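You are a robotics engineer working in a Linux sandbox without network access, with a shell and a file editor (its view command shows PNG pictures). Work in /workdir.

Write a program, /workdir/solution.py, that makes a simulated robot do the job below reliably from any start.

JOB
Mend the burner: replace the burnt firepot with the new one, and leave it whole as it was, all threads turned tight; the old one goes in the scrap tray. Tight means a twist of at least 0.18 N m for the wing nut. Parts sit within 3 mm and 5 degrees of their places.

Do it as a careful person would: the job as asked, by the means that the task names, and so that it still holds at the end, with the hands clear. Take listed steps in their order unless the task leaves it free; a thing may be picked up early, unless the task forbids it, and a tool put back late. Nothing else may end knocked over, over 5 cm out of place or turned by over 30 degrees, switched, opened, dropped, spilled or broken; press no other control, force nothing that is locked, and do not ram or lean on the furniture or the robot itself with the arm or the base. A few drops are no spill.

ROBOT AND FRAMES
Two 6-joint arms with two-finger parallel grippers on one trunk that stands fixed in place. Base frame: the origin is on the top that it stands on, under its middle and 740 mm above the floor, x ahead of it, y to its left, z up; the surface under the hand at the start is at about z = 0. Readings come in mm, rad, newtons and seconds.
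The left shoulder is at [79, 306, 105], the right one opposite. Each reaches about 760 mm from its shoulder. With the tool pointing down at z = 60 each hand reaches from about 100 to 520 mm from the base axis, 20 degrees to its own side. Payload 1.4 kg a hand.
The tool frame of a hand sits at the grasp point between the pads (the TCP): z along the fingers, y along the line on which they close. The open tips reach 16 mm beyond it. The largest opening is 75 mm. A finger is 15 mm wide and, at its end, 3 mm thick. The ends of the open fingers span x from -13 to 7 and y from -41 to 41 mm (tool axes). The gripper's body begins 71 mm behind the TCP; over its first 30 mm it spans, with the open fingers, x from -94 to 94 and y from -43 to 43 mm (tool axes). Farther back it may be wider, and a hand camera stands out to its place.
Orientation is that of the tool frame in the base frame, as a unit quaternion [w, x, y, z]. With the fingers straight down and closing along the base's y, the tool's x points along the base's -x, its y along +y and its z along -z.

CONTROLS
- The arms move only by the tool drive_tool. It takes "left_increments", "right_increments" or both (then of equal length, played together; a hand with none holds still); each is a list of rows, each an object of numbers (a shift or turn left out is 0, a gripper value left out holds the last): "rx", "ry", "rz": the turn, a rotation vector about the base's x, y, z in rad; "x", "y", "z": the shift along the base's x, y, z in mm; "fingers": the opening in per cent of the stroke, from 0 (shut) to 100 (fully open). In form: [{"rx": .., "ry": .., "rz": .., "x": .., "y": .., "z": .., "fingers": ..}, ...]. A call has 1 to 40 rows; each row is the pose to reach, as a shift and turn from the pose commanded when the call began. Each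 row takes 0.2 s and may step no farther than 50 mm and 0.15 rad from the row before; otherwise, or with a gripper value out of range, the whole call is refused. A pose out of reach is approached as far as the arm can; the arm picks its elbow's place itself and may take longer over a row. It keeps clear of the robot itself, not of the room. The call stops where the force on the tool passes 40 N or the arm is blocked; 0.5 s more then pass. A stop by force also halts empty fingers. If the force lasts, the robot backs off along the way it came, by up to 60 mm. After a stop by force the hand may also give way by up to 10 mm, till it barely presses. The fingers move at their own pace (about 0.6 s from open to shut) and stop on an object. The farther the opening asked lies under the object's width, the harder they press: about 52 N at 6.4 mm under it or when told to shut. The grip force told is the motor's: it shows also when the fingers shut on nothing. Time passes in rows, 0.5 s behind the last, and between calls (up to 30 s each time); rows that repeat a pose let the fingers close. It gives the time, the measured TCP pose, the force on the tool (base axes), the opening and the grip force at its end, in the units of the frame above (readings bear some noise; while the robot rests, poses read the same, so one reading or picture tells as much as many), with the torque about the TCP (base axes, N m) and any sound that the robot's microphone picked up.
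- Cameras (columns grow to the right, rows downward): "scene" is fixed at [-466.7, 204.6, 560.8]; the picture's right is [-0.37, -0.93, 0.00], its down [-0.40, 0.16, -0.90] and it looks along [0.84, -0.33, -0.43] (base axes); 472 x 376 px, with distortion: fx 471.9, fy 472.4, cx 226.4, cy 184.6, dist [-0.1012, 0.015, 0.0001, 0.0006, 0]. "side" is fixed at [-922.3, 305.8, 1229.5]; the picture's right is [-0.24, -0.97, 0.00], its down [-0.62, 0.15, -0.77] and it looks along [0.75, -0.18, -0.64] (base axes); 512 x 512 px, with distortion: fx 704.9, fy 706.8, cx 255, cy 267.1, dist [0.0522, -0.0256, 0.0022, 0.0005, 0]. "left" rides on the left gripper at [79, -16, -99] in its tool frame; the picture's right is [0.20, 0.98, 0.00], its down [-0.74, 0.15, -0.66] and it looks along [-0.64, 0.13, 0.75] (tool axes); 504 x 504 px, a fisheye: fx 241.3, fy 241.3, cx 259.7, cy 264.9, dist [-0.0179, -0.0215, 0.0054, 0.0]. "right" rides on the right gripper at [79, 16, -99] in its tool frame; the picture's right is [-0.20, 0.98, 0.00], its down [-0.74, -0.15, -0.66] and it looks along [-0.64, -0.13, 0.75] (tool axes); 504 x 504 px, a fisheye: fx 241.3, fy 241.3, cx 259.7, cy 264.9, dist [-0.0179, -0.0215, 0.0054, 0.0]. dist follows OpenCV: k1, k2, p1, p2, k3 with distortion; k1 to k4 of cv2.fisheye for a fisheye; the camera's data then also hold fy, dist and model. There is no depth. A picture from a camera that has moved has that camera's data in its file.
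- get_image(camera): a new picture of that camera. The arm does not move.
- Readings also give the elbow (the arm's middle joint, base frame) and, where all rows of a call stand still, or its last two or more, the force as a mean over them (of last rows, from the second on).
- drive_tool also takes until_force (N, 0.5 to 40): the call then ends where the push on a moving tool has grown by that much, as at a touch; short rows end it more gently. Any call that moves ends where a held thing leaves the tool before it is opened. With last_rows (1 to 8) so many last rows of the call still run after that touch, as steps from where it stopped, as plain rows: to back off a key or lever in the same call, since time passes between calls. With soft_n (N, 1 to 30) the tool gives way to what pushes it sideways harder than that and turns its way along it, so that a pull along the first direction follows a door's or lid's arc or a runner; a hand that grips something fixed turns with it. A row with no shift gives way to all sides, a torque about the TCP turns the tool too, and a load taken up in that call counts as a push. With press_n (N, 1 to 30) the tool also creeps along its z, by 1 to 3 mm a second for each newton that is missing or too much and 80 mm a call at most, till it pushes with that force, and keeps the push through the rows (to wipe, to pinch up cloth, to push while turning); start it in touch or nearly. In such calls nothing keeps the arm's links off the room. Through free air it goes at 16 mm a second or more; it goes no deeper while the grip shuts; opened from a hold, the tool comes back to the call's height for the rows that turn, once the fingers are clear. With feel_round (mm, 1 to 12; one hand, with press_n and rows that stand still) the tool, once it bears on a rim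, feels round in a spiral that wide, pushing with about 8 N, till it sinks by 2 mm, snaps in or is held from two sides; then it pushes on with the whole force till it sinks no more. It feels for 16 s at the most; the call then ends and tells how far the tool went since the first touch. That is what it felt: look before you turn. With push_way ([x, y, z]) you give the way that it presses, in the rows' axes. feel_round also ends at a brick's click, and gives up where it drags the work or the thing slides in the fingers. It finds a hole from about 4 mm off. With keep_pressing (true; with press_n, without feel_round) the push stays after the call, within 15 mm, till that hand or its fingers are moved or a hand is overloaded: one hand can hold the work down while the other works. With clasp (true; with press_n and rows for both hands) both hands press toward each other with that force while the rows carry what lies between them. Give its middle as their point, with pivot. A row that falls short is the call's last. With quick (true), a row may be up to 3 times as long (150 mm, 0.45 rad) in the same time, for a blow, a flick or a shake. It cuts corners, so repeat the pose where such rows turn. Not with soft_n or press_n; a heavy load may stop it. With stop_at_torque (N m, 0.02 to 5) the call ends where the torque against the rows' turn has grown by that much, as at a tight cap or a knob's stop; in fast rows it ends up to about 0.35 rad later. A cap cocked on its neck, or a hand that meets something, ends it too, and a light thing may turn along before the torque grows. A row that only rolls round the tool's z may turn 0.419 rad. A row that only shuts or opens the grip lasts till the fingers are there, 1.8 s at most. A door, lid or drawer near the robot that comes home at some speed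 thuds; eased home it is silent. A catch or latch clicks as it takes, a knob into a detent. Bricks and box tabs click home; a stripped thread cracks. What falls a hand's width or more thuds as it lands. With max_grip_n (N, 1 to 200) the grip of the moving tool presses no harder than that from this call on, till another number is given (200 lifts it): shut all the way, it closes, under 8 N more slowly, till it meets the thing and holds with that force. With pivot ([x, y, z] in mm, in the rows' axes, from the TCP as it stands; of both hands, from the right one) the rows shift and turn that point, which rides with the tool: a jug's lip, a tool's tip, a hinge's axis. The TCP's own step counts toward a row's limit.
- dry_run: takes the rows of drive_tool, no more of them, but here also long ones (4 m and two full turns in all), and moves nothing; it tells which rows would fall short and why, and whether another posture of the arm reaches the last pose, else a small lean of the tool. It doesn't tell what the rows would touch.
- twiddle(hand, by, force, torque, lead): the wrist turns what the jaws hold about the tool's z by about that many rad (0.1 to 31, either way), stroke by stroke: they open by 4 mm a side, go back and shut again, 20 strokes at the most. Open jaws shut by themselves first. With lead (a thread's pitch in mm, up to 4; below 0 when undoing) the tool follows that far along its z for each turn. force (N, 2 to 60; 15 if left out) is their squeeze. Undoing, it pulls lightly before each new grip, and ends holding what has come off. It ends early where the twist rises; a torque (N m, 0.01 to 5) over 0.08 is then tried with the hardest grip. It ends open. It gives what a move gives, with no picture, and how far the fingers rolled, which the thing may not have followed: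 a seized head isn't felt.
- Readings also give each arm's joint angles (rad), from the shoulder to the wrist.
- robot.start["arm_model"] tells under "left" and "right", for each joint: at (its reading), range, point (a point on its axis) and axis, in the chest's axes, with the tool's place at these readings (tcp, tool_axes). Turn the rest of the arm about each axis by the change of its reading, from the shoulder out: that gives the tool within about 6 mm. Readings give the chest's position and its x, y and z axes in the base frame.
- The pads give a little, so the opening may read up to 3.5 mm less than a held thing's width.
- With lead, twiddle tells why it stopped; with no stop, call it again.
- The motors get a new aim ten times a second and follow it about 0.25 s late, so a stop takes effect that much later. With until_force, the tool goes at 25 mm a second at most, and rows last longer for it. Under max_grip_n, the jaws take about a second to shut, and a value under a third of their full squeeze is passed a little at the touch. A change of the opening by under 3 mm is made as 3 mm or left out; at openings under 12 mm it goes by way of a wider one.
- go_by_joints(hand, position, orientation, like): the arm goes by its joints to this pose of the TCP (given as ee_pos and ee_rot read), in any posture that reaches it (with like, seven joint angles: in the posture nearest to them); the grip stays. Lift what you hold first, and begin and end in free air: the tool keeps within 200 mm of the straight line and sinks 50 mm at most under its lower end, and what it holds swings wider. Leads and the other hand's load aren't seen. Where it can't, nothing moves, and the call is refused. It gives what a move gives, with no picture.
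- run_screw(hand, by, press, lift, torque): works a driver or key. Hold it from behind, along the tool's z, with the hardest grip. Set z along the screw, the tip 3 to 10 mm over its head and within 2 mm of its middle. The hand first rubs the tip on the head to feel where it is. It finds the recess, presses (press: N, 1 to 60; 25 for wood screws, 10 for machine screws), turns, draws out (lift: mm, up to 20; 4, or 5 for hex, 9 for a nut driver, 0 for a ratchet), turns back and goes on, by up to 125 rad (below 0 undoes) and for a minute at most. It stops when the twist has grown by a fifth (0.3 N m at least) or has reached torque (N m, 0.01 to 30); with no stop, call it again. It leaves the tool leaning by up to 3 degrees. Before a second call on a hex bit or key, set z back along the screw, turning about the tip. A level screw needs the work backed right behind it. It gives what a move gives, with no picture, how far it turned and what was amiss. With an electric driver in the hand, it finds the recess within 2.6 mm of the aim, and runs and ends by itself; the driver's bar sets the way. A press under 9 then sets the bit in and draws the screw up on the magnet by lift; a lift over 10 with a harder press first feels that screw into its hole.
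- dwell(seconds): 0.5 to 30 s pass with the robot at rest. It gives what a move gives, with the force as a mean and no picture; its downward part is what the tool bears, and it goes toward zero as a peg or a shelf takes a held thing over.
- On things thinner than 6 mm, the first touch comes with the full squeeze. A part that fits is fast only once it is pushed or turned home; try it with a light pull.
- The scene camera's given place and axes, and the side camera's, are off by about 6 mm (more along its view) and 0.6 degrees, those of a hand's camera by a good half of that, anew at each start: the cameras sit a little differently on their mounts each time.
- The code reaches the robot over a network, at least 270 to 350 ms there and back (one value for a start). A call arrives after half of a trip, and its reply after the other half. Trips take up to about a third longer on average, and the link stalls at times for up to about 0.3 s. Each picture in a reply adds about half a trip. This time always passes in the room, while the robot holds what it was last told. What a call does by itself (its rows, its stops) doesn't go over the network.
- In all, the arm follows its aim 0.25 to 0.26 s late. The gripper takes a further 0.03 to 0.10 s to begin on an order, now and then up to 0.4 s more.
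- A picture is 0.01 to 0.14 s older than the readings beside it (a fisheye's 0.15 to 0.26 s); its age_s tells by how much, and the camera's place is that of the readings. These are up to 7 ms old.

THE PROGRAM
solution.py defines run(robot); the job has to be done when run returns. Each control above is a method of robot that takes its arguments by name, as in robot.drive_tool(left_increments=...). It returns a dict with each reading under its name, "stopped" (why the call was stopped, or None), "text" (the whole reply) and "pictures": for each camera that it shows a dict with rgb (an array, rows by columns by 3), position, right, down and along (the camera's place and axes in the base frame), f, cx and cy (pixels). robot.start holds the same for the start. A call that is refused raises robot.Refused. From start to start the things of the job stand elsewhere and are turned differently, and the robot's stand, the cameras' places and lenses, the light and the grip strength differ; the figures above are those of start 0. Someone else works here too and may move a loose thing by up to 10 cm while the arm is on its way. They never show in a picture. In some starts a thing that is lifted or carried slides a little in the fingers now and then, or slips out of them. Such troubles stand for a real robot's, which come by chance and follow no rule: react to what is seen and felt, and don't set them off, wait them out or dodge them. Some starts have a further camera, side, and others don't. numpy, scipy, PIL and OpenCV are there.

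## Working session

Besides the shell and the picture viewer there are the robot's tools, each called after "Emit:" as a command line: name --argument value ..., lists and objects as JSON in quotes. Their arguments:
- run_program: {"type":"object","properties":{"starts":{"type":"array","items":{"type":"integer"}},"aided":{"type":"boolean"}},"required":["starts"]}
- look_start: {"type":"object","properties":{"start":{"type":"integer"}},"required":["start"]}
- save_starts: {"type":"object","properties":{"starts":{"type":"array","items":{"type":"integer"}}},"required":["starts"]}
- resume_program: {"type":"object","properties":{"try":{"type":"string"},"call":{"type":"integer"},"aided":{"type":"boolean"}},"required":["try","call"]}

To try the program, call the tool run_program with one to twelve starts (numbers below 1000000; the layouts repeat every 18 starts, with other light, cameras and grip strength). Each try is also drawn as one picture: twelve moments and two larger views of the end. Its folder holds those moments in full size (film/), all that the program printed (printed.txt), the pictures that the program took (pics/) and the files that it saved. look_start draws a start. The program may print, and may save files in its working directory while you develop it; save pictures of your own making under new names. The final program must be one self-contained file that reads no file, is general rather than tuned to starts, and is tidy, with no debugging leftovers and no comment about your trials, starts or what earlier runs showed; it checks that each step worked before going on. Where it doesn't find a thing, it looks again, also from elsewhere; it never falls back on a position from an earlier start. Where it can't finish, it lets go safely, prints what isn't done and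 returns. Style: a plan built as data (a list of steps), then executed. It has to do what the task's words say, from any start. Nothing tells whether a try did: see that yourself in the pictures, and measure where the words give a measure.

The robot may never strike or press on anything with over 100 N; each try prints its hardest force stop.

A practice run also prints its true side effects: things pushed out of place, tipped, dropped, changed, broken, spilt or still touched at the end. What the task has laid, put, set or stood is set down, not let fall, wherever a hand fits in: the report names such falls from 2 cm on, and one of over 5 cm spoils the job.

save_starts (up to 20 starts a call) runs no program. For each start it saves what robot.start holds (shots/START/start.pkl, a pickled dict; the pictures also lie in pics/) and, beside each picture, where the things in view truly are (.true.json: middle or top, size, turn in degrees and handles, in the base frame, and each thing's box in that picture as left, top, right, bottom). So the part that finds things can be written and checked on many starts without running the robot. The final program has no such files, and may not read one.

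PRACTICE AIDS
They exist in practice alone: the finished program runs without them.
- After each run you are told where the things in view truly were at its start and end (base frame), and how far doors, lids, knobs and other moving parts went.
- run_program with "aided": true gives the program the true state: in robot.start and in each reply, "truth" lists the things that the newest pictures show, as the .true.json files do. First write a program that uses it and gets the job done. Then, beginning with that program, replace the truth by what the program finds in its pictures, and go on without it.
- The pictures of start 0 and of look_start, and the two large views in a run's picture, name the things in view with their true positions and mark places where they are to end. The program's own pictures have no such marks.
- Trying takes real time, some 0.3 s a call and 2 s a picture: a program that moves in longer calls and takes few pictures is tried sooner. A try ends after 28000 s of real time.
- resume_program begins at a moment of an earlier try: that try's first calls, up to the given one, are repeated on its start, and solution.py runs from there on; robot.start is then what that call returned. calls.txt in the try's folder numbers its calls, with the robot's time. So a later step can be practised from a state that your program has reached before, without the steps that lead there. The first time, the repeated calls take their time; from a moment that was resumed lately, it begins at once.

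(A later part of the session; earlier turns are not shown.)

```bash
cd /workdir && cat src/e_hand.py src/c_arm.py
```

```text
# ---------------------------------------------------------------- what is known

class Trouble(Exception):
    """A step didn't go as planned."""


class Belief:
    """A Kalman filter; its users each own a part of the mean."""

    def __init__(self):
        self.mean, self.cover = np.zeros(0), np.zeros((0, 0))

    def add(self, spread):
        self.mean = np.r_[self.mean, np.zeros(len(spread))]
        self.cover = block_diag(self.cover, np.diag(np.square(spread)))
        return np.arange(len(self.mean))[-len(spread):]

    def loosen(self, part, cover):
        self.cover[np.ix_(part, part)] += cover

    def fade(self, part, keep, spread):
        """Forget a share of what is known of a part whose own spread is given."""
        self.mean[part] *= keep
        self.cover[part] *= keep
        self.cover[:, part] *= keep
        self.loosen(part, np.diag(np.square(spread)) * (1 - keep ** 2))

    def slope(self, pose_at, part):
        """How a pose that depends on this part of the mean changes with it."""
        pose, slope = pose_at(self.mean), np.zeros((6, len(self.mean)))
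        for i in part:
            slope[:, i] = apart(pose, pose_at(self.mean + 1e-4 * (np.arange(len(self.mean)) == i))) * 1e4
        return slope

    def surprise(self, slope, off, noise):
        return off @ np.linalg.solve(slope @ self.cover @ slope.T + noise, off)

    def learn(self, slope, off, noise):
        gain = self.cover @ slope.T @ np.linalg.inv(slope @ self.cover @ slope.T + noise)
        self.mean = self.mean + gain @ off
        self.cover = self.cover - gain @ slope @ self.cover
        self.cover = (self.cover + self.cover.T) / 2


# ---------------------------------------------------------------- one arm, its hand and its camera

FRICTION = np.array([0.0045, 0.011, 0.009, 0.005, 0.006, 0.007])
SOFTNESS = np.array([0, 0.04, 0.054, 0.25, 0.25, 0.25]) / 1000
BIAS, DRIFT = np.full(6, 0.004), np.array([1.0] * 3 + [0.003] * 3)
BACKLASH = np.array([0.003, 0.0008, 0.0005, 0.001, 0.0013, 0.001])
JITTER = np.array([0.6] * 3 + [0.002] * 3)
ERRORS = np.r_[np.radians([1.3, 1.1, 1.0, 1.8, 1.6, 2.5]), 1.0, 0.6, 1.2, [0.003] * 3]
STROKE = 75.0


def paced(count):
    """Shares of a way for rows that start and end gently; none is longer than 1 / count."""
    steps = np.r_[0.4, 0.75, np.ones(max(count - 2, 0)), 0.65, 0.3] if count > 2 else np.ones(count)
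    return np.cumsum(steps) / steps.sum()


class Hand:
    """Moves one arm and keeps an estimate of where its fingers truly are.

    The shared belief holds what sets the true tool apart from the read one: an offset for each joint,
    a fixed step at the tool, and a step that changes with the posture. The hand's own belief holds what sets
    the readings apart from the commands, friction aside: a bias for each joint, a drift of the commanded
    pose, and the sag under a load."""

    def __init__(self, robot, side, belief):
        self.robot, self.side, self.belief = robot, side, belief
        self.linkage = Linkage(robot.start, side)
        self.geared = self.linkage.angles(robot.start[side + "_joint angles"])
        self.take(robot.start)
        self.command = self.linkage.tool(self.angles)
        self.opening = self.gap
        self.load = None
        self.barred = []
        self.servo = Belief()
        self.bias, self.drift, heft = self.servo.add(BIAS), self.servo.add(DRIFT), self.servo.add([0.3])
        self.servo.mean[heft] = 1.0
        self.mount = inv(self.command) @ Picture(robot.start["pictures"][side]).pose
        self.part = belief.add(np.r_[ERRORS, JITTER])
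        belief.mean[self.part[[2, 3, 6]]] = -0.01, 0.015, -0.7

    def take(self, reply):
        self.angles = self.linkage.angles(reply[self.side + "_joint angles"])
        self.geared = np.clip(self.geared, self.angles - BACKLASH, self.angles + BACKLASH)
        self.force = np.array(reply[self.side + "_force"], float)
        self.torque = np.array(reply[self.side + "_ft_torque"], float)
        self.gap = float(reply[self.side + "_finger_gap"])

    def pose_at(self, mean, angles=None):
        errors = mean[self.part]
        angles = self.geared if angles is None else angles
        return nudged(self.linkage.tool(angles + errors[:6]), errors[6:12] + errors[12:])

    @property
    def tool(self):
        return self.pose_at(self.belief.mean)

    @property
    def burden(self):
        """Balls that cover the load, in the tool's frame."""
        return self.load.load(self.load.local) if self.load else None

    def solve(self, pose):
        """The readings at which the tool truly has this pose, and their distance from the joints' ends."""
        errors = self.belief.mean[self.part]
        angles, stretch = self.linkage.solve(pose @ inv(nudged(np.eye(4), errors[6:12] + errors[12:])))
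        angles = angles - errors[:6]
        barred = [np.abs(angles - posture)[:4].max() - 0.25 for posture in self.barred]
        return angles, min(self.linkage.room(angles), stretch, *barred)

    def leaning(self, pose, most=1.0, room=0.04):
        """The pose, leant outward about the pads as little as is needed to reach it."""
        pads = carry(pose, PAD * UP)
        about = np.cross(unit((pads - self.linkage.foot[:3, 3]) * [1, 1, 0]), UP)
        for lean in np.arange(0, most ** 0.5, 0.04) ** 2:
            leant = frame(pads, turn(about * lean) @ pose[:3, :3]) @ frame(-PAD * UP)
            if self.solve(leant)[1] > room:
                return leant
        return pose

    def posture(self, pose):
        """The readings for a pose, or for the nearest one that the arm can take."""
        return self.solve(self.leaning(pose, 0.3, 0.01))[0]

    def balls(self, angles, opening=None, load=None):
        """Middles and radii of the balls that cover arm, fingers and load, at one posture or an array of them."""
        at_tool = np.vstack([finger_balls(self.gap if opening is None else opening)] + ([] if load is None else [load]))
        balls = np.vstack([ARM_BALLS, np.c_[np.full(len(at_tool), 6), at_tool]])
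        return self.linkage.balls(angles + self.belief.mean[self.part[:6]], balls), balls[:, 4]

    # -- moving

    def sag_slope(self, angles):
        """How the readings' lag behind their aims depends on the hand's own belief, at this posture."""
        weight, middle = (self.load.weight, carry(self.load.local, self.load.middle)) if self.load else (0, UP)
        levers = self.linkage.rates(angles, middle)[2]
        return np.c_[np.eye(6), np.linalg.pinv(self.linkage.rates(angles, np.zeros(3))), -weight * SOFTNESS * levers]

    def sag(self, angles):
        return np.clip(self.sag_slope(angles) @ self.servo.mean, -0.08, 0.08)

    def aims(self, goals):
        """Joint aims that lead past these goals by the joints' friction, and the readings expected at the end."""
        last, lead = self.angles, self.linkage.solve(self.command)[0] + self.sag(self.angles) - self.angles
        lead = np.clip(lead, -1.4 * FRICTION, 1.4 * FRICTION)
        aims, geared = [], self.geared
        for goal in goals:
            moving, way = np.abs(goal - geared) > 0.0012, np.sign(goal - geared)
            lead = np.where(moving, way * FRICTION, lead * 0.5)
            geared, last = np.where(moving, goal, geared), np.where(moving, goal + way * BACKLASH, last)
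            aims.append(np.clip(last + lead - self.sag(last), self.linkage.low + 0.004, self.linkage.high - 0.004))
        return aims, last

    def send(self, poses, opening=None, quick=False, **options):
        """Command these poses, one to a row where the step allows it; tells why the call stopped, or None."""
        rows, last = [], self.command
        for pose in poses:
            step = apart(last, pose)
            count = int(max(norm(step[:3]) / 49, norm(step[3:]) / 0.147) / (3 if quick else 1)) + 1
            rows += [between(last, pose, (k + 1) / count) for k in range(count)]
            last = pose
        if opening is not None:
            self.opening = opening
        if quick:
            options["quick"] = True
        for start in range(0, len(rows), 40):
            increments = []
            for pose in rows[start:start + 40]:
                step = np.r_[pose[:3, 3] - self.command[:3, 3], turn_of(pose[:3, :3] @ self.command[:3, :3].T)]
                increments.append(dict(zip(("x", "y", "z", "rx", "ry", "rz"), map(float, step))))
                if opening is not None:
                    increments[-1]["fingers"] = float(np.clip(100 * opening / STROKE, 0, 100))
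            reply = self.robot.drive_tool(**{self.side + "_increments": increments}, **options)
            self.take(reply)
            self.command = pose
            if "robot's body" in reply["text"]:
                self.barred.append(self.linkage.solve(last)[0])
            if reply["stopped"] or "out of reach" in reply["text"]:
                self.servo.fade(self.drift, 0.0, 3 * DRIFT)
                sag = self.sag(self.angles) if self.load and self.holds(self.load) else np.zeros(6)
                self.command = self.linkage.tool(self.angles - sag + np.clip(sag, -FRICTION, FRICTION))
                return reply["stopped"] or "held back from a pose out of reach"
        return None

    def drive(self, goals, opening=None, free=True, wait=0, **options):
        """Lead the readings along joint goals; in free air, learn from where they end."""
        before = self.angles
        moved = np.abs(goals[-1] - before) @ [1, 1, 1, 0.5, 0.5, 0.3]
        self.servo.fade(self.bias, np.exp(-3.7 * moved), BIAS)
        aims, expected = self.aims(goals)
        stopped = self.send([self.command] * wait + list(self.linkage.tool(np.array(aims))), opening, **options)
        lag = self.linkage.rates(self.angles, np.zeros(3))[:3] @ (self.angles - expected)
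        if free and not stopped and norm(np.r_[lag[:2], max(lag[2], 0)]) > 10:
            stopped = "blocked"
        elif free and not stopped:
            noise = np.where(np.abs(expected - before) > 0.001, 0.002, 0.006)
            self.servo.learn(self.sag_slope(self.angles), np.clip(self.angles - expected, -0.02, 0.02), np.diag(noise ** 2))
        self.belief.fade(self.part[12:], np.exp(-np.sqrt(20 * moved)), JITTER)
        self.belief.loosen(self.part[:12], np.diag(0.001 * moved * ERRORS ** 2))
        return stopped

    def line(self, pose, step=30.0):
        """Joint goals along the straight way to a pose."""
        origin = self.tool
        way = apart(origin, pose)
        count = int(max(norm(way[:3]) / step, norm(way[3:]) / 0.11)) + 1
        return [self.posture(between(origin, pose, share)) for share in paced(count)]

    def arc(self, origin, goal, step=42.0, swing=0.25):
        """Joint goals along the even turn of all joints from one posture to another."""
        poses = self.linkage.tool(np.linspace(origin, goal, 9))
        steps = np.array([apart(a, b) for a, b in zip(poses, poses[1:])]) * 8
        count = max(np.linalg.norm(steps[:, :3], axis=1).max() / step, np.linalg.norm(steps[:, 3:], axis=1).max() / swing)
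        return [origin + (goal - origin) * share for share in paced(int(count) + 1)]

    def miss(self, pose):
        """How far the tool is from a pose, in mm; its height counts less than its place and turn."""
        tool = self.tool
        return norm(np.r_[(pose[:3, 3] - tool[:3, 3]) * [1, 1, 0.5], 45 * apart(tool, pose)[3:]])

    def go(self, goals, opening=None, **options):
        stopped = self.drive(goals, opening, **options)
        if stopped:
            raise Trouble("the %s arm was %s" % (self.side, stopped))

    def reach(self, pose, within=1.2, step=20.0, tries=4, free=True):
        """Go straight to a pose, and trim till the tool is within so many mm of it."""
        pose = self.leaning(pose, 0.3, 0.01)
        for _ in range(tries):
            if self.miss(pose) < within:
                return
            self.go(self.line(pose, step), free=free)
        if self.miss(pose) > 5:
            raise Trouble("the %s arm was blocked" % self.side)

    def rise(self, height, step=15.0, free=True):
        pose = (raised if self.load else withdrawn)(self.tool, height)
        self.go(self.line(self.leaning(pose, room=0.02), step), free=free)

    def lower(self, pose, heights):
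        """Aim at these heights over a pose, till the tool bears on something; gives the height it is at."""
        for height in heights:
            stopped = self.drive(self.line(raised(pose, height), 5), free=False)
            if stopped or self.tool[2, 3] - pose[2, 3] > height + 5:
                break
        return self.tool[2, 3] - pose[2, 3]

    def grip(self, opening):
        self.send([self.command] * 2, opening)

    def relax(self):
        self.drive([self.geared] * 3, free=False)

    def let_go(self, opening):
        """Neither push nor bear any more, then open."""
        self.load = None
        self.relax()
        self.grip(opening)

    def holds(self, thing):
        return abs(self.gap - thing.width) < 2.5

    # -- looking

    def frame_picture(self, data):
        """A picture of this hand's camera, tied to the posture and the opening at which it was taken."""
        picture, angles = Picture(data), self.geared
        picture.part = self.part
        picture.pose_at = lambda mean: self.pose_at(mean, angles) @ self.mount
        picture.fingers = finger_shape(self.gap)
        picture.hand = self
        return picture

    def look(self):
        return self.frame_picture(self.robot.get_image(camera=self.side)["pictures"][self.side])

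    def find_mount(self, picture):
        """Set the camera's place on the hand from the fingers in its picture."""
        fit = locate(picture, picture.fingers, [inv(self.mount)], doubt(3.5, 0.2, self.mount[:3, 3]), reach=18)
        if fit.share > 0.6:
            self.mount = inv(fit.pose)
        return fit.share
# ---------------------------------------------------------------- the arms' geometry

JOINT_AXES = (2, 1, 1, 1, 0, 2)
JOINT_STEPS = np.array([[0, 0, 0], [20, 0, 0], [0, 0, 264], [245, 0, 60], [0, 0, -74], [0, 0, 0.0]])
TCP_STEP = np.array([-44, 0, -166.3])
JOINT_ZEROS = np.array([0, 0, 1, 1, 1, 0]) * np.pi / 2

# Balls that cover the arm, as link, x, y, z and radius; link 6 is the tool.
ARM_BALLS = np.array(
    [[1, 0, 0, z, 43] for z in (30, 90, 150, 210, 264)] + [[2, x, 0, 58, 43] for x in (20, 75, 130, 190, 245)]
    + [[3, 0, 0, -60, 46], [3, 45, 0, -74, 42], [3, 70, 0, -74, 42]]
    + [[6, -44, 0, -135, 40], [6, -44, 0, -98, 40], [6, 10, 0, -122, 14], [6, 45, 0, -113, 14], [6, 79, 0, -104, 24]]
    + [[6, x, y, -76, 21] for x in (-78, -44, -10) for y in (-32, 0, 32)], float)

# Balls that cover a finger, in rows from its tip to its root; y counts from its pad.
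FINGER_ROWS = [(14.5, -4.5, 1.5, 3), (6, -11.5, 2.3, 4), (-3, -18.5, 3, 5), (-13, -26.5, 3.8, 5), (-23, -35, 6, 4),
               (-33, -43, 8, 4), (-45, -53, 10, 4), (-61, -68, 15, 3)]
FINGER_BALLS = np.array([[x, radius, z, radius] for z, back, radius, count in FINGER_ROWS
                         for x in np.linspace(back + radius, 7.7 - radius, count)])


def finger_balls(opening):
    one = FINGER_BALLS + [0, opening / 2, 0, 0]
    return np.vstack([one, one * [1, -1, 1, 1]])


class Linkage:
    """One arm's kinematics; its six angles turn about the base's z, y, y, y, x and z when all are zero."""

    def __init__(self, start, side):
        model = start["arm_model"][side]
        self.foot = frame(start["chest position"], np.array(start["chest axes"], float).T) @ frame(
            np.r_[model["point"][0][:2], 0])
        mirror = np.sign(model["axis"][0][2])
        self.signs = np.array([mirror, 1, 1, 1, -mirror, -mirror])
        self.low, self.high = np.sort([self.angles(ends) for ends in np.array(model["range"]).T], 0)

    def angles(self, readings):
        return (np.delete(np.array(readings, float), 2) - JOINT_ZEROS) * self.signs

    def links(self, angles):
        """The frame of each joint, then the tool's, for one posture or an array of them."""
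        out = [self.foot]
        for step, axis, angle in zip(JOINT_STEPS, JOINT_AXES, np.moveaxis(angles, -1, 0)):
            i, j = (axis + 1) % 3, (axis + 2) % 3
            link = np.tile(frame(step), np.shape(angle) + (1, 1))
            link[..., i, i] = link[..., j, j] = np.cos(angle)
            link[..., j, i], link[..., i, j] = np.sin(angle), -np.sin(angle)
            out.append(out[-1] @ link)
        return np.stack(out[1:] + [out[-1] @ frame(TCP_STEP, DOWN)], -3)

    def tool(self, angles):
        return self.links(angles)[..., 6, :, :]

    def solve(self, pose):
        """The angles for a tool pose, elbow up, and the room that is left to the arm's full stretch."""
        local = inv(self.foot) @ pose
        axes = local[:3, :3] @ DOWN
        wrist = local[:3, 3] - axes @ TCP_STEP
        swing = np.arctan2(wrist[1], wrist[0])
        rest = spin(-swing) @ axes
        pitch = np.arctan2(rest[0, 2], rest[2, 2])
        out = np.hypot(wrist[0], wrist[1]) - JOINT_STEPS[1, 0] - JOINT_STEPS[4, 2] * np.sin(pitch)
        up = wrist[2] - JOINT_STEPS[4, 2] * np.cos(pitch)
        upper, lower, span = norm(JOINT_STEPS[2]), norm(JOINT_STEPS[3]), np.hypot(out, up)
        bend = np.arccos(np.clip((span ** 2 - upper ** 2 - lower ** 2) / (2 * upper * lower), -1, 1))
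        shoulder = np.arctan2(out, up) - np.arctan2(lower * np.sin(bend), upper + lower * np.cos(bend))
        elbow = bend - np.arctan2(JOINT_STEPS[3, 0], JOINT_STEPS[3, 2])
        angles = np.array([swing, shoulder, elbow, pitch - shoulder - elbow,
                           -np.arcsin(np.clip(rest[1, 2], -1, 1)), np.arctan2(rest[1, 0], rest[1, 1])])
        return angles, (upper + lower - 5 - span) / 200

    def rates(self, angles, point):
        """How a point of the tool's frame shifts, and how the tool turns, with each joint."""
        links = self.links(angles)
        axes = links[np.arange(6), :3, JOINT_AXES]
        return np.vstack([np.cross(axes, carry(links[6], point) - links[:6, :3, 3]).T, axes.T])

    def room(self, angles):
        return np.minimum(angles - self.low, self.high - angles).min(-1)

    def balls(self, angles, balls):
        """The middles of these balls at one posture or an array of them."""
        links = self.links(angles)[..., balls[:, 0].astype(int), :3, :]
        return np.einsum("...nij,nj->...ni", links[..., :3], balls[:, 1:4]) + links[..., 3]
```

```bash
cd /workdir && cat src/f_room.py src/d_models.py
```

```text
# ---------------------------------------------------------------- the things and the ways to hold them

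# Where the pads meet and the line on which they close, in the thing's frame; the gap that the thing gives there;
# the opening that clears it; the tool's leans about that line, in degrees. A mere pinch has only gap and opening.
Hold = namedtuple("Hold", "point across width opening leans")

# A way to lie: the thing's tilt about its x and y, its hold then, and the tilt from which it rolls on toward standing.
Lie = namedtuple("Lie", "tilt hold release")

# The tool's pose in a thing's frame, with the hold that it makes.
Grasp = namedtuple("Grasp", "pose hold")

TWIST = np.radians(15)
STEEP = (0, 12, 24, 32, 36, 39, 42, 45)
POT_WALLS = Hold((0, 0, 44), (0, 1, 0), 53.7, 75, (0, 8, 16, 24, 33, 42, 50, 55, 59, 62))
POT_LIES = [Lie((0, 0), POT_WALLS, None),
            Lie((81, 0), Hold((0, 19, 30), (0, 0, 1), 60, 75, (0, 12, 24)), (26, 0)),
            Lie((0, 81), POT_WALLS, (0, 10)),
            Lie((0, 180), POT_WALLS, (0, 100))]
BAR_LIES = [Lie((0, 0), Hold((0, 0, 13.5), (0, 1, 0), 25.5, 53, (0, 8, 16, 24)), None),
            Lie((97, 0), Hold((0, 4, 10), (0, 0, 1), 20, 34, (0, 12, 24)), (45, 0)),
            Lie((180, 0), Hold((0, 0, 1), (0, 1, 0), 27.5, 41, (0, 12, 24)), (122, 0))]
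NUT_WINGS = Hold((0, 0, 15.5), (1, 0, 0), 37, 54, STEEP)
NUT_LIES = [Lie((0, 0), Hold((0, 0, 8.3), (np.sin(TWIST), np.cos(TWIST), 0), 13.5, 41, (0, 4, 8, 12, 16)), None),
            Lie((90, 0), NUT_WINGS, (12, 0)),
            Lie((116, 0), NUT_WINGS, (28, 0)),
            Lie((180, 0), NUT_WINGS, (116, 0))]


def tilted(tilt):
    return turn(np.radians([*tilt, 0]))


def over_table(tool, opening):
    """How far the gripper's body, and the fingers, keep off the table at this pose."""
    return [(carry(tool, balls[:, :3])[:, 2] - balls[:, 3]).min()
            for balls in (ARM_BALLS[ARM_BALLS[:, 0] == 6, 1:], finger_balls(opening))]


class Thing:
    """Something that lies about, or is carried by a holder: a hand or another thing.

    patch is the length, width and height of the top by which it is picked out from the table; top is the
    height at which things can lie on it. A part also has its ways to lie, standing first, the rise by which
    the fingers clear it, and its weight beside a firepot's."""

    def __init__(self, name, shape, belief, patch=None, lies=(), rise=0.0, weight=0.0, top=0.0, red=False, margin=0.0):
        self.name, self.shape, self.belief, self.patch, self.lies = name, shape, belief, patch, lies
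        self.rise, self.weight, self.top, self.red, self.margin = rise, weight, top, red, margin
        self.part = belief.add(np.zeros(6))
        self.corners = np.vstack(shape.corners)
        self.low, self.high = self.corners.min(0), self.corners.max(0)
        self.middle = (self.low + self.high) / 2
        sides = [np.linspace(a, b, int((b - a) / 24) + 2) for a, b in zip(self.low + 2, self.high - 2)]
        self.points = np.array(list(itertools.product(*sides)))
        self.looks = []
        self.lie, self.width = (lies[0], lies[0].hold.width) if lies else (None, None)
        self.set(None, np.eye(4))
        self.found = False

    def set(self, holder, pose, shift=0.0, tilt=0.0):
        """Note that it now has this pose in the holder's frame (None: the base's), give or take mm and degrees."""
        self.holder, self.found, self.seen_from = holder, True, None
        self.anchor = frame(PAD * UP if isinstance(holder, Hand) else pose[:3, 3])
        self.offset = inv(self.anchor) @ pose
        self.slack = np.sqrt(np.diag(doubt(shift, tilt)))
        self.belief.fade(self.part, 0.0, self.slack)

    def lose(self):
        """Keep its pose only as the last one known."""
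        self.set(None, self.pose)
        self.found = False

    def loosen(self, shift, tilt):
        """Grow less sure of its pose, along and about the holder's axes."""
        self.belief.loosen(self.part, doubt(shift, tilt))

    def pose_at(self, mean):
        pose = nudged(self.anchor, mean[self.part]) @ self.offset
        return self.holder.pose_at(mean) @ pose if self.holder else pose

    @property
    def pose(self):
        return self.pose_at(self.belief.mean)

    @property
    def local(self):
        """Its pose in the frame of its holder."""
        return nudged(self.anchor, self.belief.mean[self.part]) @ self.offset

    @property
    def place(self):
        return carry(self.pose, self.middle)

    @property
    def underside(self):
        return carry(self.pose, self.corners)[:, 2].min()

    @property
    def known(self):
        return self.holder.known if isinstance(self.holder, Thing) else self.found

    @property
    def held(self):
        return isinstance(self.holder, Hand)

    @property
    def standing(self):
        return not self.lies or self.lie is self.lies[0]

    @property
    def grasp(self):
        """The grasp by which a hand holds it."""
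        return Grasp(inv(self.local), self.lie.hold)

    def resting(self, tilt):
        """Its pose at this tilt, touching the table under the origin."""
        axes = tilted(tilt)
        return frame([*-(axes @ self.middle)[:2], -(self.corners @ axes[2]).min()], axes)

    def grasps(self, lie):
        """The grasps, each with a cost, for this way to lie; the fingertips keep off what it lies on."""
        hold, up = lie.hold, tilted(lie.tilt)[2]
        leans = np.radians(np.unique(np.r_[hold.leans, np.negative(hold.leans)]))
        for across, lean in itertools.product(np.outer([1, -1], hold.across), leans):
            along = turn(across * lean) @ unit(across * (up @ across) - up)
            for shift in (0, -22, 22) if hold is POT_WALLS and abs(lean) > 0.9 else (0,):
                pose = frame(hold.point - PAD * along + [shift, 0, 0], np.c_[np.cross(across, along), across, along])
                lift = max(0.8 - over_table(self.resting(lie.tilt) @ pose, hold.opening)[1], 0)
                if lift < 6:
                    yield 3.5 * abs(lean) / leans[-1] + abs(shift) / 10, Grasp(frame(lift * up) @ pose, hold)

    def pinches(self):
        """Grasps from above, each with a cost, that shut on whatever part of it lies between the fingers."""
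        pose = self.pose
        for yaw, lean, shift in itertools.product(np.arange(12) * np.pi / 6, (0, -0.35, 0.35, -0.7, 0.7), (0, -0.55, 0.55)):
            tool = frame(carry(pose, self.middle + [shift * self.high[0], 0, 0]),
                         spin(yaw_of(pose) + yaw) @ turn([0, lean, 0]) @ DOWN)
            edges = carry(inv(tool) @ pose, self.shape.edges[:, :3])
            edges = edges[np.abs(edges[:, 0]) < 9]
            low, high = edges.min(0), edges.max(0)
            width = high[1] - low[1]
            if width < STROKE - 10:
                tool = tool @ frame([0, low[1] + width / 2, min(high[2], low[2] + 25) - 16])
                tool = raised(tool, max(self.underside + 0.8 - over_table(tool, width)[1], 0))
                yield (2 * abs(lean) + 5 * abs(shift) + 3 * abs(np.sin(2 * yaw)),
                       Grasp(inv(pose) @ tool, Hold(None, None, width, width + 10, None)))

    def load(self, offset):
        """Balls that cover it in the tool's frame."""
        return np.c_[carry(offset, self.points), np.full(len(self.points), 3.0)]

    def distance(self, points):
        """About how far these points lie from it."""
        local = carry(inv(self.pose), points).astype(np.float32)
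        outside = np.linalg.norm(np.maximum(np.maximum(self.low - local, local - self.high), 0), axis=-1)
        close = outside < 110
        inner = [(local[close] @ planes[:, :3].T + planes[:, 3]).max(-1) for planes in self.shape.solids]
        outside[close] = np.where(outside[close] > 0, np.maximum(np.min(inner, 0), outside[close]), np.min(inner, 0))
        return outside - self.margin


# ---------------------------------------------------------------- the room between the things

def high_posture(swing, roll=0.0, shoulder=-0.1):
    """The hand well above all things, leaning outward."""
    return np.array([swing, shoulder, -0.55 - shoulder, -0.08, 0.0, roll])


class Room:
    """Finds ways for the arms past the things and past each other."""

    def __init__(self, hands, things):
        self.hands, self.things = hands, things
        self.random = np.random.default_rng(0)

    def other(self, hand):
        return self.hands[hand is self.hands[0]]

    def rest(self, hand):
        return high_posture(0.15 * np.sign(hand.linkage.foot[1, 3]), shoulder=-0.35)

    def obstacles(self, but=()):
        return [thing for thing in self.things if thing.known and not thing.held and thing not in but]

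    def gaps(self, hand, middles, radii, things, parked=True):
        """How far each ball of a hand keeps from these things, from the other arm and from its own."""
        other = self.other(hand)
        theirs, sizes = (part[1:len(ARM_BALLS) + 4:2] for part in other.balls(self.rest(other) if parked else other.angles))
        gaps = (np.linalg.norm(middles[..., None, :] - theirs, axis=-1) - sizes).min(-1) - 25
        for thing in things:
            gaps[..., 2:] = np.minimum(gaps[..., 2:], thing.distance(middles[..., 2:, :]))
        own = np.linalg.norm(middles[..., 13:, None, :] - middles[..., None, :4, :], axis=-1) - radii[:4] - 35
        gaps[..., 13:] = np.minimum(gaps[..., 13:], own.min(-1))
        return gaps - radii

    def clearance(self, hand, angles, parked=True):
        """At each posture, the least gap to anything, and the least height over the table."""
        middles, radii = hand.balls(angles, load=hand.burden)
        heights = (middles[..., 2:, 2] - radii[2:]).min(-1)
        return np.minimum(self.gaps(hand, middles, radii, self.obstacles(), parked).min(-1), heights), heights

    def hidden(self, hand, tool, thing):
        """The share of a thing that other things hide from a hand's camera at this pose of its tool."""
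        points = carry(thing.pose, thing.shape.edges[::5, :3])
        eye = carry(tool, hand.mount[:3, 3])
        others = [other for other in self.obstacles([thing]) if other.holder is not thing]
        return np.any([other.shape.hides(carry(inv(other.pose), eye), carry(inv(other.pose), points)) for other in others], 0).mean()

    def effort(self, hand, poses, opening, thing, support=None, load=None):
        """How awkward it is to work on a thing at these tool poses; infinite where one is out of reach or blocked.

        The fingers may come close to the table, to the support and to what is on that."""
        postures, room = [], np.inf
        for pose in poses:
            angles, left = hand.solve(pose)
            if left < 0.015:
                return np.inf
            postures.append(angles)
            room = min(room, left)
        near = [other for other in self.obstacles([thing]) if support and support in (other, other.holder)]
        middles, radii = hand.balls(np.array(postures), opening, load)
        wide = self.gaps(hand, middles, radii, self.obstacles(near + [thing])).min(0)
        close = np.min([middles[..., 2]] + [other.distance(middles) for other in near], (0, 1)) - radii
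        arm, fingers = slice(2, len(ARM_BALLS)), slice(len(ARM_BALLS), len(ARM_BALLS) + 2 * len(FINGER_BALLS))
        gap, rub = min(wide.min(), close[arm].min()), -1.5 - min(wide[fingers].min(), close[fingers].min())
        if gap < -8 or rub > 3:
            return np.inf
        return 25 * max(0.1 - room, 0) + (max(22 - gap, 0) / 9) ** 2 + 5 * max(rub, 0)

    def way(self, hand, goal, parked=True):
        """Postures from here to the goal, joined by even turns of the joints, and the least gap on the way."""
        origin = hand.angles
        shares = np.linspace(0, 1, 17)[1:, None]

        def judge(vias):
            ends = np.concatenate([np.tile(origin, (len(vias), 1, 1)), vias, np.tile(goal, (len(vias), 1, 1))], 1)
            steps = np.diff(ends, axis=1)
            gaps, heights = self.clearance(hand, ends[:, :-1, None] + steps[:, :, None] * shares, parked)
            lengths = np.linalg.norm(steps * [350, 350, 300, 220, 150, 80], axis=-1)
            risks = (np.maximum(28 - gaps, 0) / 9) ** 3 + np.maximum(75 - heights, 0) / 30
            risks += bool(hand.load) * np.maximum(heights - 130, 0) / 40
            costs = (lengths * (1 + risks.mean(-1))).sum(-1)
            best = costs.argmin()
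            return vias[best], gaps[best].min(), heights[best].max()

        def lifted(angles, height, back=0):
            pose = hand.pose_at(hand.belief.mean, angles)
            return hand.solve(hand.leaning(frame(spin(angles[0]) @ [-back, 0, height]) @ pose))[0]

        direct = np.linspace(origin, goal, 4)[1:3]
        seeds = [direct] + [[lifted(origin, a), lifted(goal, b)] for a, b in itertools.product((15, 50, 120), repeat=2)]
        seeds += [[lifted(a, *shift), lifted(b, *shift)] for a, b in (direct, (origin, goal))
                  for shift in itertools.product((20, 70), (0, 50, 100))]
        seeds += [[high_posture(q[0], q[5], shoulder) for q in (origin, goal)] for shoulder in (-0.1, -0.5)]
        limits = hand.linkage.low + 0.04, hand.linkage.high - 0.04
        vias, gap, height = judge(np.clip(seeds, *limits))
        enough = min(20, self.clearance(hand, np.array([origin, goal]), parked)[0].min() - 1)
        for spread in (0.3, 0.2, 0.2, 0.1, 0.1, 0.05):
            if gap > enough and (height < 160 or not hand.load):
                break
            tries = vias + self.random.normal(0, spread, (40, 2, 6)) * self.random.random((40, 2, 1)) * [1, 1, 1, 1, 0.6, 2]
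            tries[0] = vias
            vias, gap, height = judge(np.clip(tries, *limits))
        if gap < min(0, enough) - 6:
            raise Trouble("there is no free way for the %s arm" % hand.side)
        return ([] if np.abs(vias - direct).max() < 0.03 else list(vias)) + [goal], gap

    def travel(self, hand, goal, opening=None, parked=True):
        """Move a hand to a posture, after the other one has gone to its rest."""
        if parked:
            self.settle(self.other(hand))
        if opening is not None and abs(opening - hand.opening) > 1:
            hand.grip(opening)
        postures = self.way(hand, goal, parked)[0]
        pace = (26.0, 0.14) if hand.load else (42.0, 0.25)
        goals = [g for a, b in zip([hand.angles] + postures, postures) for g in hand.arc(a, b, *pace)]
        hand.go(goals, quick=hand.load is None)

    def settle(self, hand):
        """Bring a hand to its rest."""
        if np.abs(hand.angles - self.rest(hand)).max() > 0.08:
            self.travel(hand, self.rest(hand), parked=False)
# ---------------------------------------------------------------- the things of the job (mm)

BASE_TOP, POT_SEAT, BAR_SEAT, NUT_SEAT, STUD_TOP, STUD_X = 50.0, 22.0, 82.0, 87.0, 95.0, 68.0
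POT_HEIGHT, TRAY_FLOOR, PAD, PITCH = 60.0, 4.0, 10.0, 1.0
LEAFLET_FOOT, LEAFLET_CARD = (420.0, 193.0), np.array([[-96.5, 0.0], [46.0, 264.0]])


def base_shape():
    """The burner's base with its pocket, the pillars, the studs, and room for its air tube on either side."""
    shape = Shape().solid(block(180, 104, 0, POT_SEAT), drawn=False)
    shape.edges = Shape().solid(block(180, 104, 0, BASE_TOP)).edges
    shape.loop(ring(84.5, 48.4, 0, BASE_TOP + 0.2))
    for side in (-1, 1):
        x = side * STUD_X
        shape.solid(block(180, 28, 0, BASE_TOP) + [0, side * 38, 0], drawn=False)
        shape.solid(block(48, 104, 0, BASE_TOP) + [side * 66, 0, 0], drawn=False)
        shape.solid(block(36, 32, 6, 43) + [0, side * 66, 0], drawn=False)
        shape.solid(rod(7.8, BASE_TOP, BAR_SEAT, 6) + [x, 0, 0], sharp=1.3)
        shape.solid(rod(2.5, BAR_SEAT, STUD_TOP, 8) + [x, 0, 0], drawn=False)
    return shape


def pot_shape():
    shape = Shape().solid(block(90, 54, 28, POT_HEIGHT, 8)).solid(block(80, 44, 0, 28, 4))
    shape.loop(ring(84, 48, 6, POT_HEIGHT + 0.2))
    return shape


def bar_shape():
    shape = Shape().solid(block(164, 28, 0, 5))
    shape.solid(np.vstack([ring(52, 24, 0, 5.1), ring(32, 24, 0, 20)]), sharp=0.6)
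    for x in (-STUD_X, STUD_X):
        shape.loop(disc(4, 5.2, 8) + [x, 0, 0])
    return shape


def finger_shape(gap):
    """Both fingers at this opening and the gripper's body, in the tool's frame."""
    shape = Shape(2.0)
    for side in (-1, 1):
        def at(*points):
            return (np.array(points, float) + [0, gap / 2, 0]) * [1, side, 1]
        tip = [[7, 0.1, 15], [7.5, 2.8, 15], [-3.6, 0.1, 15], [-3.6, 2.8, 15]]
        knee = [[7.7, 0, -13], [7.8, 7.6, -13], [-16.3, 0.1, 0.5], [-28, 1, -13], [-24, 7, -13]]
        root = [[8, 0, -43], [7.9, 19.9, -42.6], [-43.5, 2, -29.5], [-66, 2, -56], [-60, 25, -56], [8, 27, -60],
                [8, 0, -60]]
        shape.solid(at(*tip, *knee), drawn=False)
        shape.solid(at(*knee, *root), drawn=False)
        shape.solid(at([8, 0, -58], [8, 28, -58], [-66, 0, -56], [-66, 28, -56], [-20, 0, -90], [-20, 26, -90],
                       [-66, 0, -90]), drawn=False)
        for a, b in ((tip[0], tip[1]), (tip[1], knee[1]), (knee[1], root[1])):
            shape.edge(*at(a, b))
        for a, b in ((tip[0], tip[2]), (tip[2], knee[2]), (knee[2], root[2])):
            shape.edge(*at(a, b), faces=[[-0.7, 0, 0.7], [0, -side, 0]])
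    shape.solid(block(84, 100, -200, -66) - [44, 0, 0], drawn=False)
    return shape


def nut_shape():
    shape = Shape(1.5).solid(np.vstack([disc(7.0, 0), disc(7.4, 10.8)]))
    shape.loop(disc(3.75, 10.8, 12))
    wing = [(5.5, 1), (12.2, 5.4), (18.7, 14.7), (17.3, 21.2), (14.7, 22.4), (9.7, 21.4), (5.5, 8.7)]
    for side in (-1, 1):
        shape.solid([[side * r, y, z] for r, z in wing for y in (-2.0, 2.0)], sharp=1.3)
    return shape


def tray_shape():
    shape = Shape(4.0).solid(block(124, 94, 0, TRAY_FLOOR, 8), drawn=False)
    shape.edges = Shape(4.0).solid(block(130, 100, 0, 20.5, 11), sharp=np.pi).edges
    shape.loop(ring(126, 96, 10, 22))
    return shape


def leaflet_shape():
    """A card that leans back on two ribs, over a flat foot."""
    shape = Shape().solid([[x, y + back, z] for x in (-210, 210) for y, z in LEAFLET_CARD for back in (0, 3)], drawn=False)
    return shape.solid([[x, y, z] for x in (-128, 128) for y, z in ((-90, 2), (80, 2), (5, 183))], drawn=False)


def stand_shape():
    """The mast between the arms, and the arms' feet."""
    shape = Shape().solid(rod(52, 0, 125, 8), drawn=False)
    shape.solid(np.vstack([disc(26, 100, 8), disc(26, 650, 8) - [185, 0, 0]]), drawn=False)
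    for y in (-300, 300):
        shape.solid(block(90, 210, 0, 6) + [60, y, 0], drawn=False)
        shape.solid(rod(48, 0, 100, 8) + [60, y, 0], drawn=False)
    return shape
```

```bash
cd /workdir && cat src/a_geom.py src/b_fit.py
```

```text
import itertools
from collections import namedtuple

import cv2
import numpy as np
from scipy import ndimage
from scipy.linalg import block_diag
from scipy.spatial import ConvexHull
from scipy.spatial.transform import Rotation

# ---------------------------------------------------------------- frames

UP = np.array([0.0, 0.0, 1.0])
DOWN = np.diag([-1.0, 1.0, -1.0])


def turn(vector):
    return cv2.Rodrigues(np.array(vector, float))[0]


def turn_of(matrix):
    return Rotation.from_matrix(matrix[:3, :3]).as_rotvec()


def spin(angle):
    c, s = np.cos(angle), np.sin(angle)
    return np.array([[c, -s, 0], [s, c, 0], [0, 0, 1.0]])


def frame(place=(0, 0, 0), axes=None):
    out = np.eye(4)
    out[:3, 3] = place
    if axes is not None:
        out[:3, :3] = axes
    return out


def flat(x, y, yaw, z=0.0):
    return frame((x, y, z), spin(yaw))


def inv(pose):
    return frame(-pose[:3, :3].T @ pose[:3, 3], pose[:3, :3].T)


def raised(pose, height):
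    return frame((0, 0, height)) @ pose


def withdrawn(tool, distance):
    """A tool's pose drawn back, as nearly upward as the planes of its fingers allow."""
    across = tool[:3, 1]
    return frame(distance * unit(UP - across * across[2])) @ tool


def carry(pose, points):
    return np.asarray(points, float) @ pose[:3, :3].T + pose[:3, 3]


def yaw_of(pose):
    return np.arctan2(pose[1, 0], pose[0, 0])


def wrap(angle, period=2 * np.pi):
    return (angle + period / 2) % period - period / 2


def first(items):
    return items[0]


def norm(vector):
    return float(np.linalg.norm(vector))


def unit(vectors):
    vectors = np.asarray(vectors, float)
    return vectors / np.maximum(np.linalg.norm(vectors, axis=-1, keepdims=True), 1e-9)


def nudged(pose, step):
    """The pose shifted by step[:3] and turned by step[3:], both in its own axes."""
    return pose @ frame(step[:3], turn(step[3:]))


def apart(pose, other):
    """The step that leads from pose to other, in the axes of pose."""
    step = inv(pose) @ other
    return np.r_[step[:3, 3], turn_of(step)]


def between(pose, other, share):
    return nudged(pose, apart(pose, other) * share)


def tilt_of(pose):
    return np.arccos(np.clip(pose[2, 2], -1, 1))


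# ---------------------------------------------------------------- pictures

class Picture:
    """One picture with its lens; pose is the camera's frame as the robot tells it."""

    def __init__(self, data):
        self.rgb = np.ascontiguousarray(data["rgb"], np.uint8)
        axes = np.array([data["right"], data["down"], data["along"]], float).T
        self.pose = frame(data["position"], Rotation.from_matrix(axes).as_matrix())
        self.focal = np.array([data["f"], data.get("fy", data["f"])], float)
        self.middle = np.array([data["cx"], data["cy"]], float)
        self.dist = np.r_[np.array(data.get("dist", []), float), np.zeros(5)][:5]
        self.fisheye = data.get("model") == "fisheye"
        self.height, self.width = self.rgb.shape[:2]
        self.light = cv2.GaussianBlur((self.rgb.astype(np.float32) / 255) ** 1.4, (0, 0), 0.6)
        self.tone = 255 * np.sqrt(self.light + 0.002)

    def pixels(self, points):
        """Pixels of points given in the camera's frame."""
        x, y, z = np.moveaxis(np.asarray(points, float), -1, 0)
        k = self.dist
        if self.fisheye:
            r = np.maximum(np.hypot(x, y), 1e-9)
            a = np.minimum(np.arctan2(r, z), 2.0)
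            s = a * (1 + a ** 2 * (k[0] + a ** 2 * (k[1] + a ** 2 * (k[2] + a ** 2 * k[3])))) / r
            u, v = x * s, y * s
        else:
            z = np.maximum(z, 0.6 * np.hypot(x, y) + 1e-6)
            x, y = x / z, y / z
            q = x * x + y * y
            s = 1 + q * (k[0] + q * (k[1] + q * k[4]))
            u = x * s + 2 * k[2] * x * y + k[3] * (q + 2 * x * x)
            v = y * s + 2 * k[3] * x * y + k[2] * (q + 2 * y * y)
        return np.stack([u, v], -1) * self.focal + self.middle

    def rays(self, pixels):
        """Unit rays, in the camera's frame, through these pixels."""
        want = (np.asarray(pixels, float) - self.middle) / self.focal
        guess = want.copy()
        for _ in range(8):
            a = np.maximum(np.linalg.norm(guess, axis=-1, keepdims=True), 1e-9)
            if self.fisheye:
                ray = np.concatenate([guess / a * np.sin(a), np.cos(a)], -1)
            else:
                ray = unit(np.concatenate([guess, np.ones_like(a)], -1))
            guess += want - (self.pixels(ray) - self.middle) / self.focal
        return ray

    def inside(self, pixels, margin=3):
        u, v = np.moveaxis(pixels, -1, 0)
        ok = (u > margin) & (v > margin) & (u < self.width - 1 - margin) & (v < self.height - 1 - margin)
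        if self.fisheye:
            ok &= np.linalg.norm(pixels - self.middle, axis=-1) < 1.05 * self.focal[0] - margin
        return ok


def sample(image, pixels):
    """Interpolated values of an image at an array of pixels."""
    spots = np.ascontiguousarray(pixels, np.float32).reshape(-1, 2)
    count = len(spots)
    spots = np.concatenate([spots, np.zeros((-count % 512 + 512 * (count == 0), 2), np.float32)])
    values = cv2.remap(image, spots.reshape(-1, 512, 2), None, cv2.INTER_LINEAR, borderMode=cv2.BORDER_REPLICATE)
    return values.reshape(len(spots), -1)[:count].reshape(pixels.shape[:-1] + image.shape[2:])


# ---------------------------------------------------------------- shapes

class Shape:
    """Convex solids that hide things, and points along the edges that show in a picture."""

    def __init__(self, gap=3.0):
        self.gap = gap
        self.solids = []
        self.corners = []
        self.edges = np.zeros((0, 13))

    def edge(self, a, b, faces=None, ends=0.0):
        """An edge from a to b; with the normals of its two faces it shows only as an outline."""
        a, b = np.array(a, float), np.array(b, float)
        length = norm(b - a)
        count = max(1, int(round(length / self.gap)))
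        points = a + np.outer((np.arange(count) + 0.5) / count, b - a)
        rest = np.r_[(b - a) / length, np.zeros(6) if faces is None else np.ravel(faces), length / count]
        self.edges = np.vstack([self.edges, np.c_[points, np.tile(rest, (count, 1))]])

    def loop(self, points):
        for a, b in zip(points, np.roll(points, -1, 0)):
            self.edge(a, b)

    def solid(self, points, drawn=True, sharp=0.9):
        hull = ConvexHull(np.array(points, float))
        planes = hull.equations
        self.solids.append(planes[np.unique(np.round(planes, 4), axis=0, return_index=True)[1]])
        self.corners.append(hull.points[hull.vertices])
        for i, neighbours in enumerate(hull.neighbors if drawn else []):
            for k, j in enumerate(neighbours):
                bend = np.arccos(np.clip(planes[i, :3] @ planes[j, :3], -1, 1))
                if j > i and bend > 0.02:
                    a, b = hull.points[np.delete(hull.simplices[i], k)]
                    self.edge(a, b, None if bend > sharp else planes[[i, j], :3])
        return self

    def add(self, other, pose=np.eye(4), drawn=True):
        axes = pose[:3, :3]
        for planes, corners in zip(other.solids, other.corners):
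            normals = planes[:, :3] @ axes.T
            self.solids.append(np.c_[normals, planes[:, 3] - normals @ pose[:3, 3]])
            self.corners.append(carry(pose, corners))
        if drawn:
            e = other.edges
            moved = [carry(pose, e[:, :3])] + [e[:, i:i + 3] @ axes.T for i in (3, 6, 9)] + [e[:, 12:]]
            self.edges = np.vstack([self.edges, np.hstack(moved)])
        return self

    def hides(self, eye, points, grow=-0.15):
        """Which of the points lie in or behind the solids, grown by so many mm, as seen from the eye."""
        rays = np.asarray(points - eye, np.float32).T
        hidden = np.zeros(len(points), bool)
        for planes in self.solids:
            start = (planes[:, :3] @ eye + planes[:, 3] - grow).astype(np.float32)
            slope = planes[:, :3].astype(np.float32) @ rays + np.float32(1e-12)
            at = -start[:, None] / slope
            hidden |= np.where(slope < 0, at, 0).max(0).clip(0) < np.where(slope > 0, at, 1).min(0).clip(None, 1)
        return hidden

    def showing(self, eye):
        """The edge points that can be seen from the eye, given in the shape's frame."""
        e = self.edges
        view = e[:, :3] - eye
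        e = e[(view * e[:, 6:9]).sum(1) * (view * e[:, 9:12]).sum(1) <= 0]
        return e[~self.hides(eye, e[:, :3])]


def ring(length, width, radius, z, steps=4):
    """A rectangle with round corners, about the z axis."""
    points = []
    for k, (sx, sy) in enumerate([(1, 1), (-1, 1), (-1, -1), (1, -1)]):
        for a in (k + np.linspace(0, 1, steps + 1 if radius else 1)) * np.pi / 2:
            points.append([sx * (length / 2 - radius) + radius * np.cos(a),
                           sy * (width / 2 - radius) + radius * np.sin(a), z])
    return np.array(points)


def disc(radius, z, steps=16):
    a = np.arange(steps) * 2 * np.pi / steps
    return np.c_[radius * np.cos(a), radius * np.sin(a), np.full(steps, z)]


def block(length, width, low, high, radius=0):
    return np.vstack([ring(length, width, radius, low), ring(length, width, radius, high)])


def rod(radius, low, high, steps=16):
    return np.vstack([disc(radius, low, steps), disc(radius, high, steps)])
# ---------------------------------------------------------------- fitting shapes to pictures

def doubt(shift, tilt, about=(0, 0, 0)):
    """Covariance of a pose step: shifts in mm, and turns in degrees about a point."""
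    shift = np.broadcast_to(shift, 3)
    tilt = np.radians(np.broadcast_to(tilt, 3))
    ways = [np.r_[a * s, 0, 0, 0] for a, s in zip(np.eye(3), shift)]
    ways += [np.r_[np.cross(about, a), a] * t for a, t in zip(np.eye(3), tilt)]
    return np.array(ways).T @ np.array(ways) + np.diag([1e-4] * 3 + [1e-9] * 3)


def unhidden(points, screens):
    """Which points of the camera's frame no screen hides; a screen is a shape, its pose and a margin."""
    keep = np.ones(len(points), bool)
    for screen, place, grow in screens:
        back = inv(place)
        keep[keep] = ~screen.hides(back[:3, 3], carry(back, points[keep]), grow)
    return keep


def edges_in_view(picture, shape, pose, screens):
    """The edge points of a shape that show at this pose in the camera's frame."""
    edges = shape.showing(inv(pose)[:3, 3])
    edges = edges[picture.inside(picture.pixels(carry(pose, edges[:, :3])))]
    return edges[unhidden(carry(pose, edges[:, :3]), screens)]


def outline(picture, edges, pose):
    """The pixels of edge points, the edges' normals there, and a weight for the length that each stands for."""
    pixels = picture.pixels(carry(pose, edges[:, :3]))
    along = picture.pixels(carry(pose, edges[:, :3] + edges[:, 3:6] * edges[:, 12:])) - pixels
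    return pixels, unit(along)[:, ::-1] * [1, -1], np.minimum(np.linalg.norm(along, axis=1), 6) / 4


def edge_profiles(picture, pixels, normals, offsets):
    """How sharply the colour changes along each normal, and the factor that turns this into contrast."""
    spots = pixels[:, None] + normals[:, None] * offsets[None, :, None]
    across, along = normals[:, None] * 0.6, normals[:, None, ::-1] * [0.9, -0.9]
    ahead, behind = (sum(sample(picture.light, spots + side * across + k * along) for k in (-1, 0, 1)) / 3
                     for side in (1, -1))
    return np.linalg.norm(ahead - behind, axis=-1), 106 / np.sqrt((ahead + behind).mean(-1) / 2 + 0.002)


def edge_maps(picture):
    """For eight directions, how likely an edge across that direction is at each pixel."""
    if not hasattr(picture, "maps"):
        gx, gy = (cv2.Sobel(picture.tone, cv2.CV_32F, i, 1 - i, scale=0.125) for i in (1, 0))
        whole = np.sqrt((gx ** 2 + gy ** 2).sum(-1)) + 1e-3
        picture.maps = []
        for a in np.arange(8) * np.pi / 8:
            part = np.linalg.norm(gx * np.cos(a) + gy * np.sin(a), axis=-1)
            likely = (part / whole) ** 6 * part ** 2 / (part ** 2 + 60)
            picture.maps.append(cv2.GaussianBlur(likely.astype(np.float32), (0, 0), 1.2))
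    return picture.maps


def best_shifts(picture, pixels, normals, weights, reach, count):
    """The shifts of an outline, in pixels, at which it lies best on the picture's edges, each with its merit."""
    maps = [np.pad(m, reach) for m in edge_maps(picture)]
    total = np.zeros((2 * reach + 1,) * 2, np.float32)
    ways = np.round(np.arctan2(normals[:, 1], normals[:, 0]) * 8 / np.pi).astype(int) % 8
    for (u, v), way, weight in zip(np.round(pixels).astype(int), ways, weights):
        total += weight * maps[way][v:v + 2 * reach + 1, u:u + 2 * reach + 1]
    rows, columns = np.nonzero(total == cv2.dilate(total, np.ones((5, 5))))
    order = np.argsort(-total[rows, columns])[:count]
    return zip(np.c_[columns[order], rows[order]] - reach, total[rows, columns][order] - 0.12 * weights.sum())


def slopes(picture, pose, points):
    """Change of the points' pixels with a step of the pose."""
    base = picture.pixels(carry(pose, points))
    sizes = [0.05] * 3 + [0.0005] * 3
    return np.stack([(picture.pixels(carry(nudged(pose, s * w), points)) - base) / s
                     for s, w in zip(sizes, np.eye(6))], -1)


def nearest_edges(picture, pixels, normals, spread):
    """Offset of the likeliest edge along each normal, and the trust in it."""
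    offsets = np.arange(-2.5 * spread - 1, 2.5 * spread + 1.01, 0.5)
    p, gain = edge_profiles(picture, pixels, normals, offsets)
    left, mid, right = p[:, :-2], p[:, 1:-1], p[:, 2:]
    at = offsets[1:-1] + 0.25 * (left - right) / np.minimum(left - 2 * mid + right, -1e-9)
    peak = (mid >= left) & (mid > right)
    power = (mid * gain[:, 1:-1]) ** 2
    likely = np.where(peak, power / (power + 50) * np.exp(-0.5 * (np.where(peak, at, 0) / spread) ** 2), 0)
    total = likely.sum(1)
    return (likely * np.where(peak, at, 0)).sum(1) / (total + 1e-9), likely.max(1)


class Fit:
    """A shape's pose in the camera's frame, with the share and number of its edge points that match."""

    def __init__(self, pose, share=0.0, count=0.0, cost=0.0, cover=None):
        self.pose, self.share, self.count, self.cost, self.cover = pose, share, count, cost, cover
        self.colour = 1.0
        self.merit = count - 0.25 * count / max(share, 0.01) - 0.5 * cost


def settle(picture, shape, pose, guess, cover, screens=()):
    """Draw a shape's edges on to the nearest ones in the picture; guess and cover are the prior."""
    stiff = np.linalg.inv(cover)
    for spreads in ((3, 2, 2, 1.4), (1.4, 1, 1, 0.7, 0.7)):
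        edges = edges_in_view(picture, shape, pose, screens)
        if len(edges) < 8:
            return Fit(pose)
        for spread in spreads:
            pixels, normals, weights = outline(picture, edges, pose)
            offsets, trust = nearest_edges(picture, pixels, normals, spread)
            rows = np.einsum("ni,nij->nj", normals, slopes(picture, pose, edges[:, :3]))
            heft = weights * trust / (trust + 0.15) / spread ** 2
            known = rows.T @ (rows * heft[:, None]) + stiff
            pose = nudged(pose, np.linalg.solve(known, rows.T @ (heft * offsets) - stiff @ apart(guess, pose)))
    pixels, normals, weights = outline(picture, edges, pose)
    count = weights @ nearest_edges(picture, pixels, normals, 0.8)[1]
    off = apart(guess, pose)
    return Fit(pose, count / weights.sum(), count, off @ stiff @ off, np.linalg.inv(known))


def likely_fits(picture, shape, guesses, cover, screens, reach, tries):
    """Fits of a shape whose picture may lie up to reach pixels from where one of the guesses puts it."""
    starts = []
    for guess in guesses:
        edges = edges_in_view(picture, shape, guess, screens)
        if len(edges) < 8:
            continue
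        rows = slopes(picture, guess, edges[:, :3]).reshape(-1, 6) * 2 / np.sqrt(len(edges))
        gain = np.linalg.solve(rows.T @ rows + np.linalg.inv(cover), rows.T * 2 / np.sqrt(len(edges)))
        for shift, merit in best_shifts(picture, *outline(picture, edges, guess), reach, 2):
            starts.append((merit, nudged(guess, gain @ np.tile(shift, len(edges))), guess))
    starts.sort(key=lambda start: -start[0])
    return [settle(picture, shape, pose, guess, cover, screens) for _, pose, guess in starts[:tries]]


def locate(picture, shape, guesses, cover, screens=(), reach=12, tries=3):
    fits = likely_fits(picture, shape, guesses, cover, screens, reach, tries)
    return max(fits, key=lambda fit: fit.merit, default=Fit(np.eye(4)))
```

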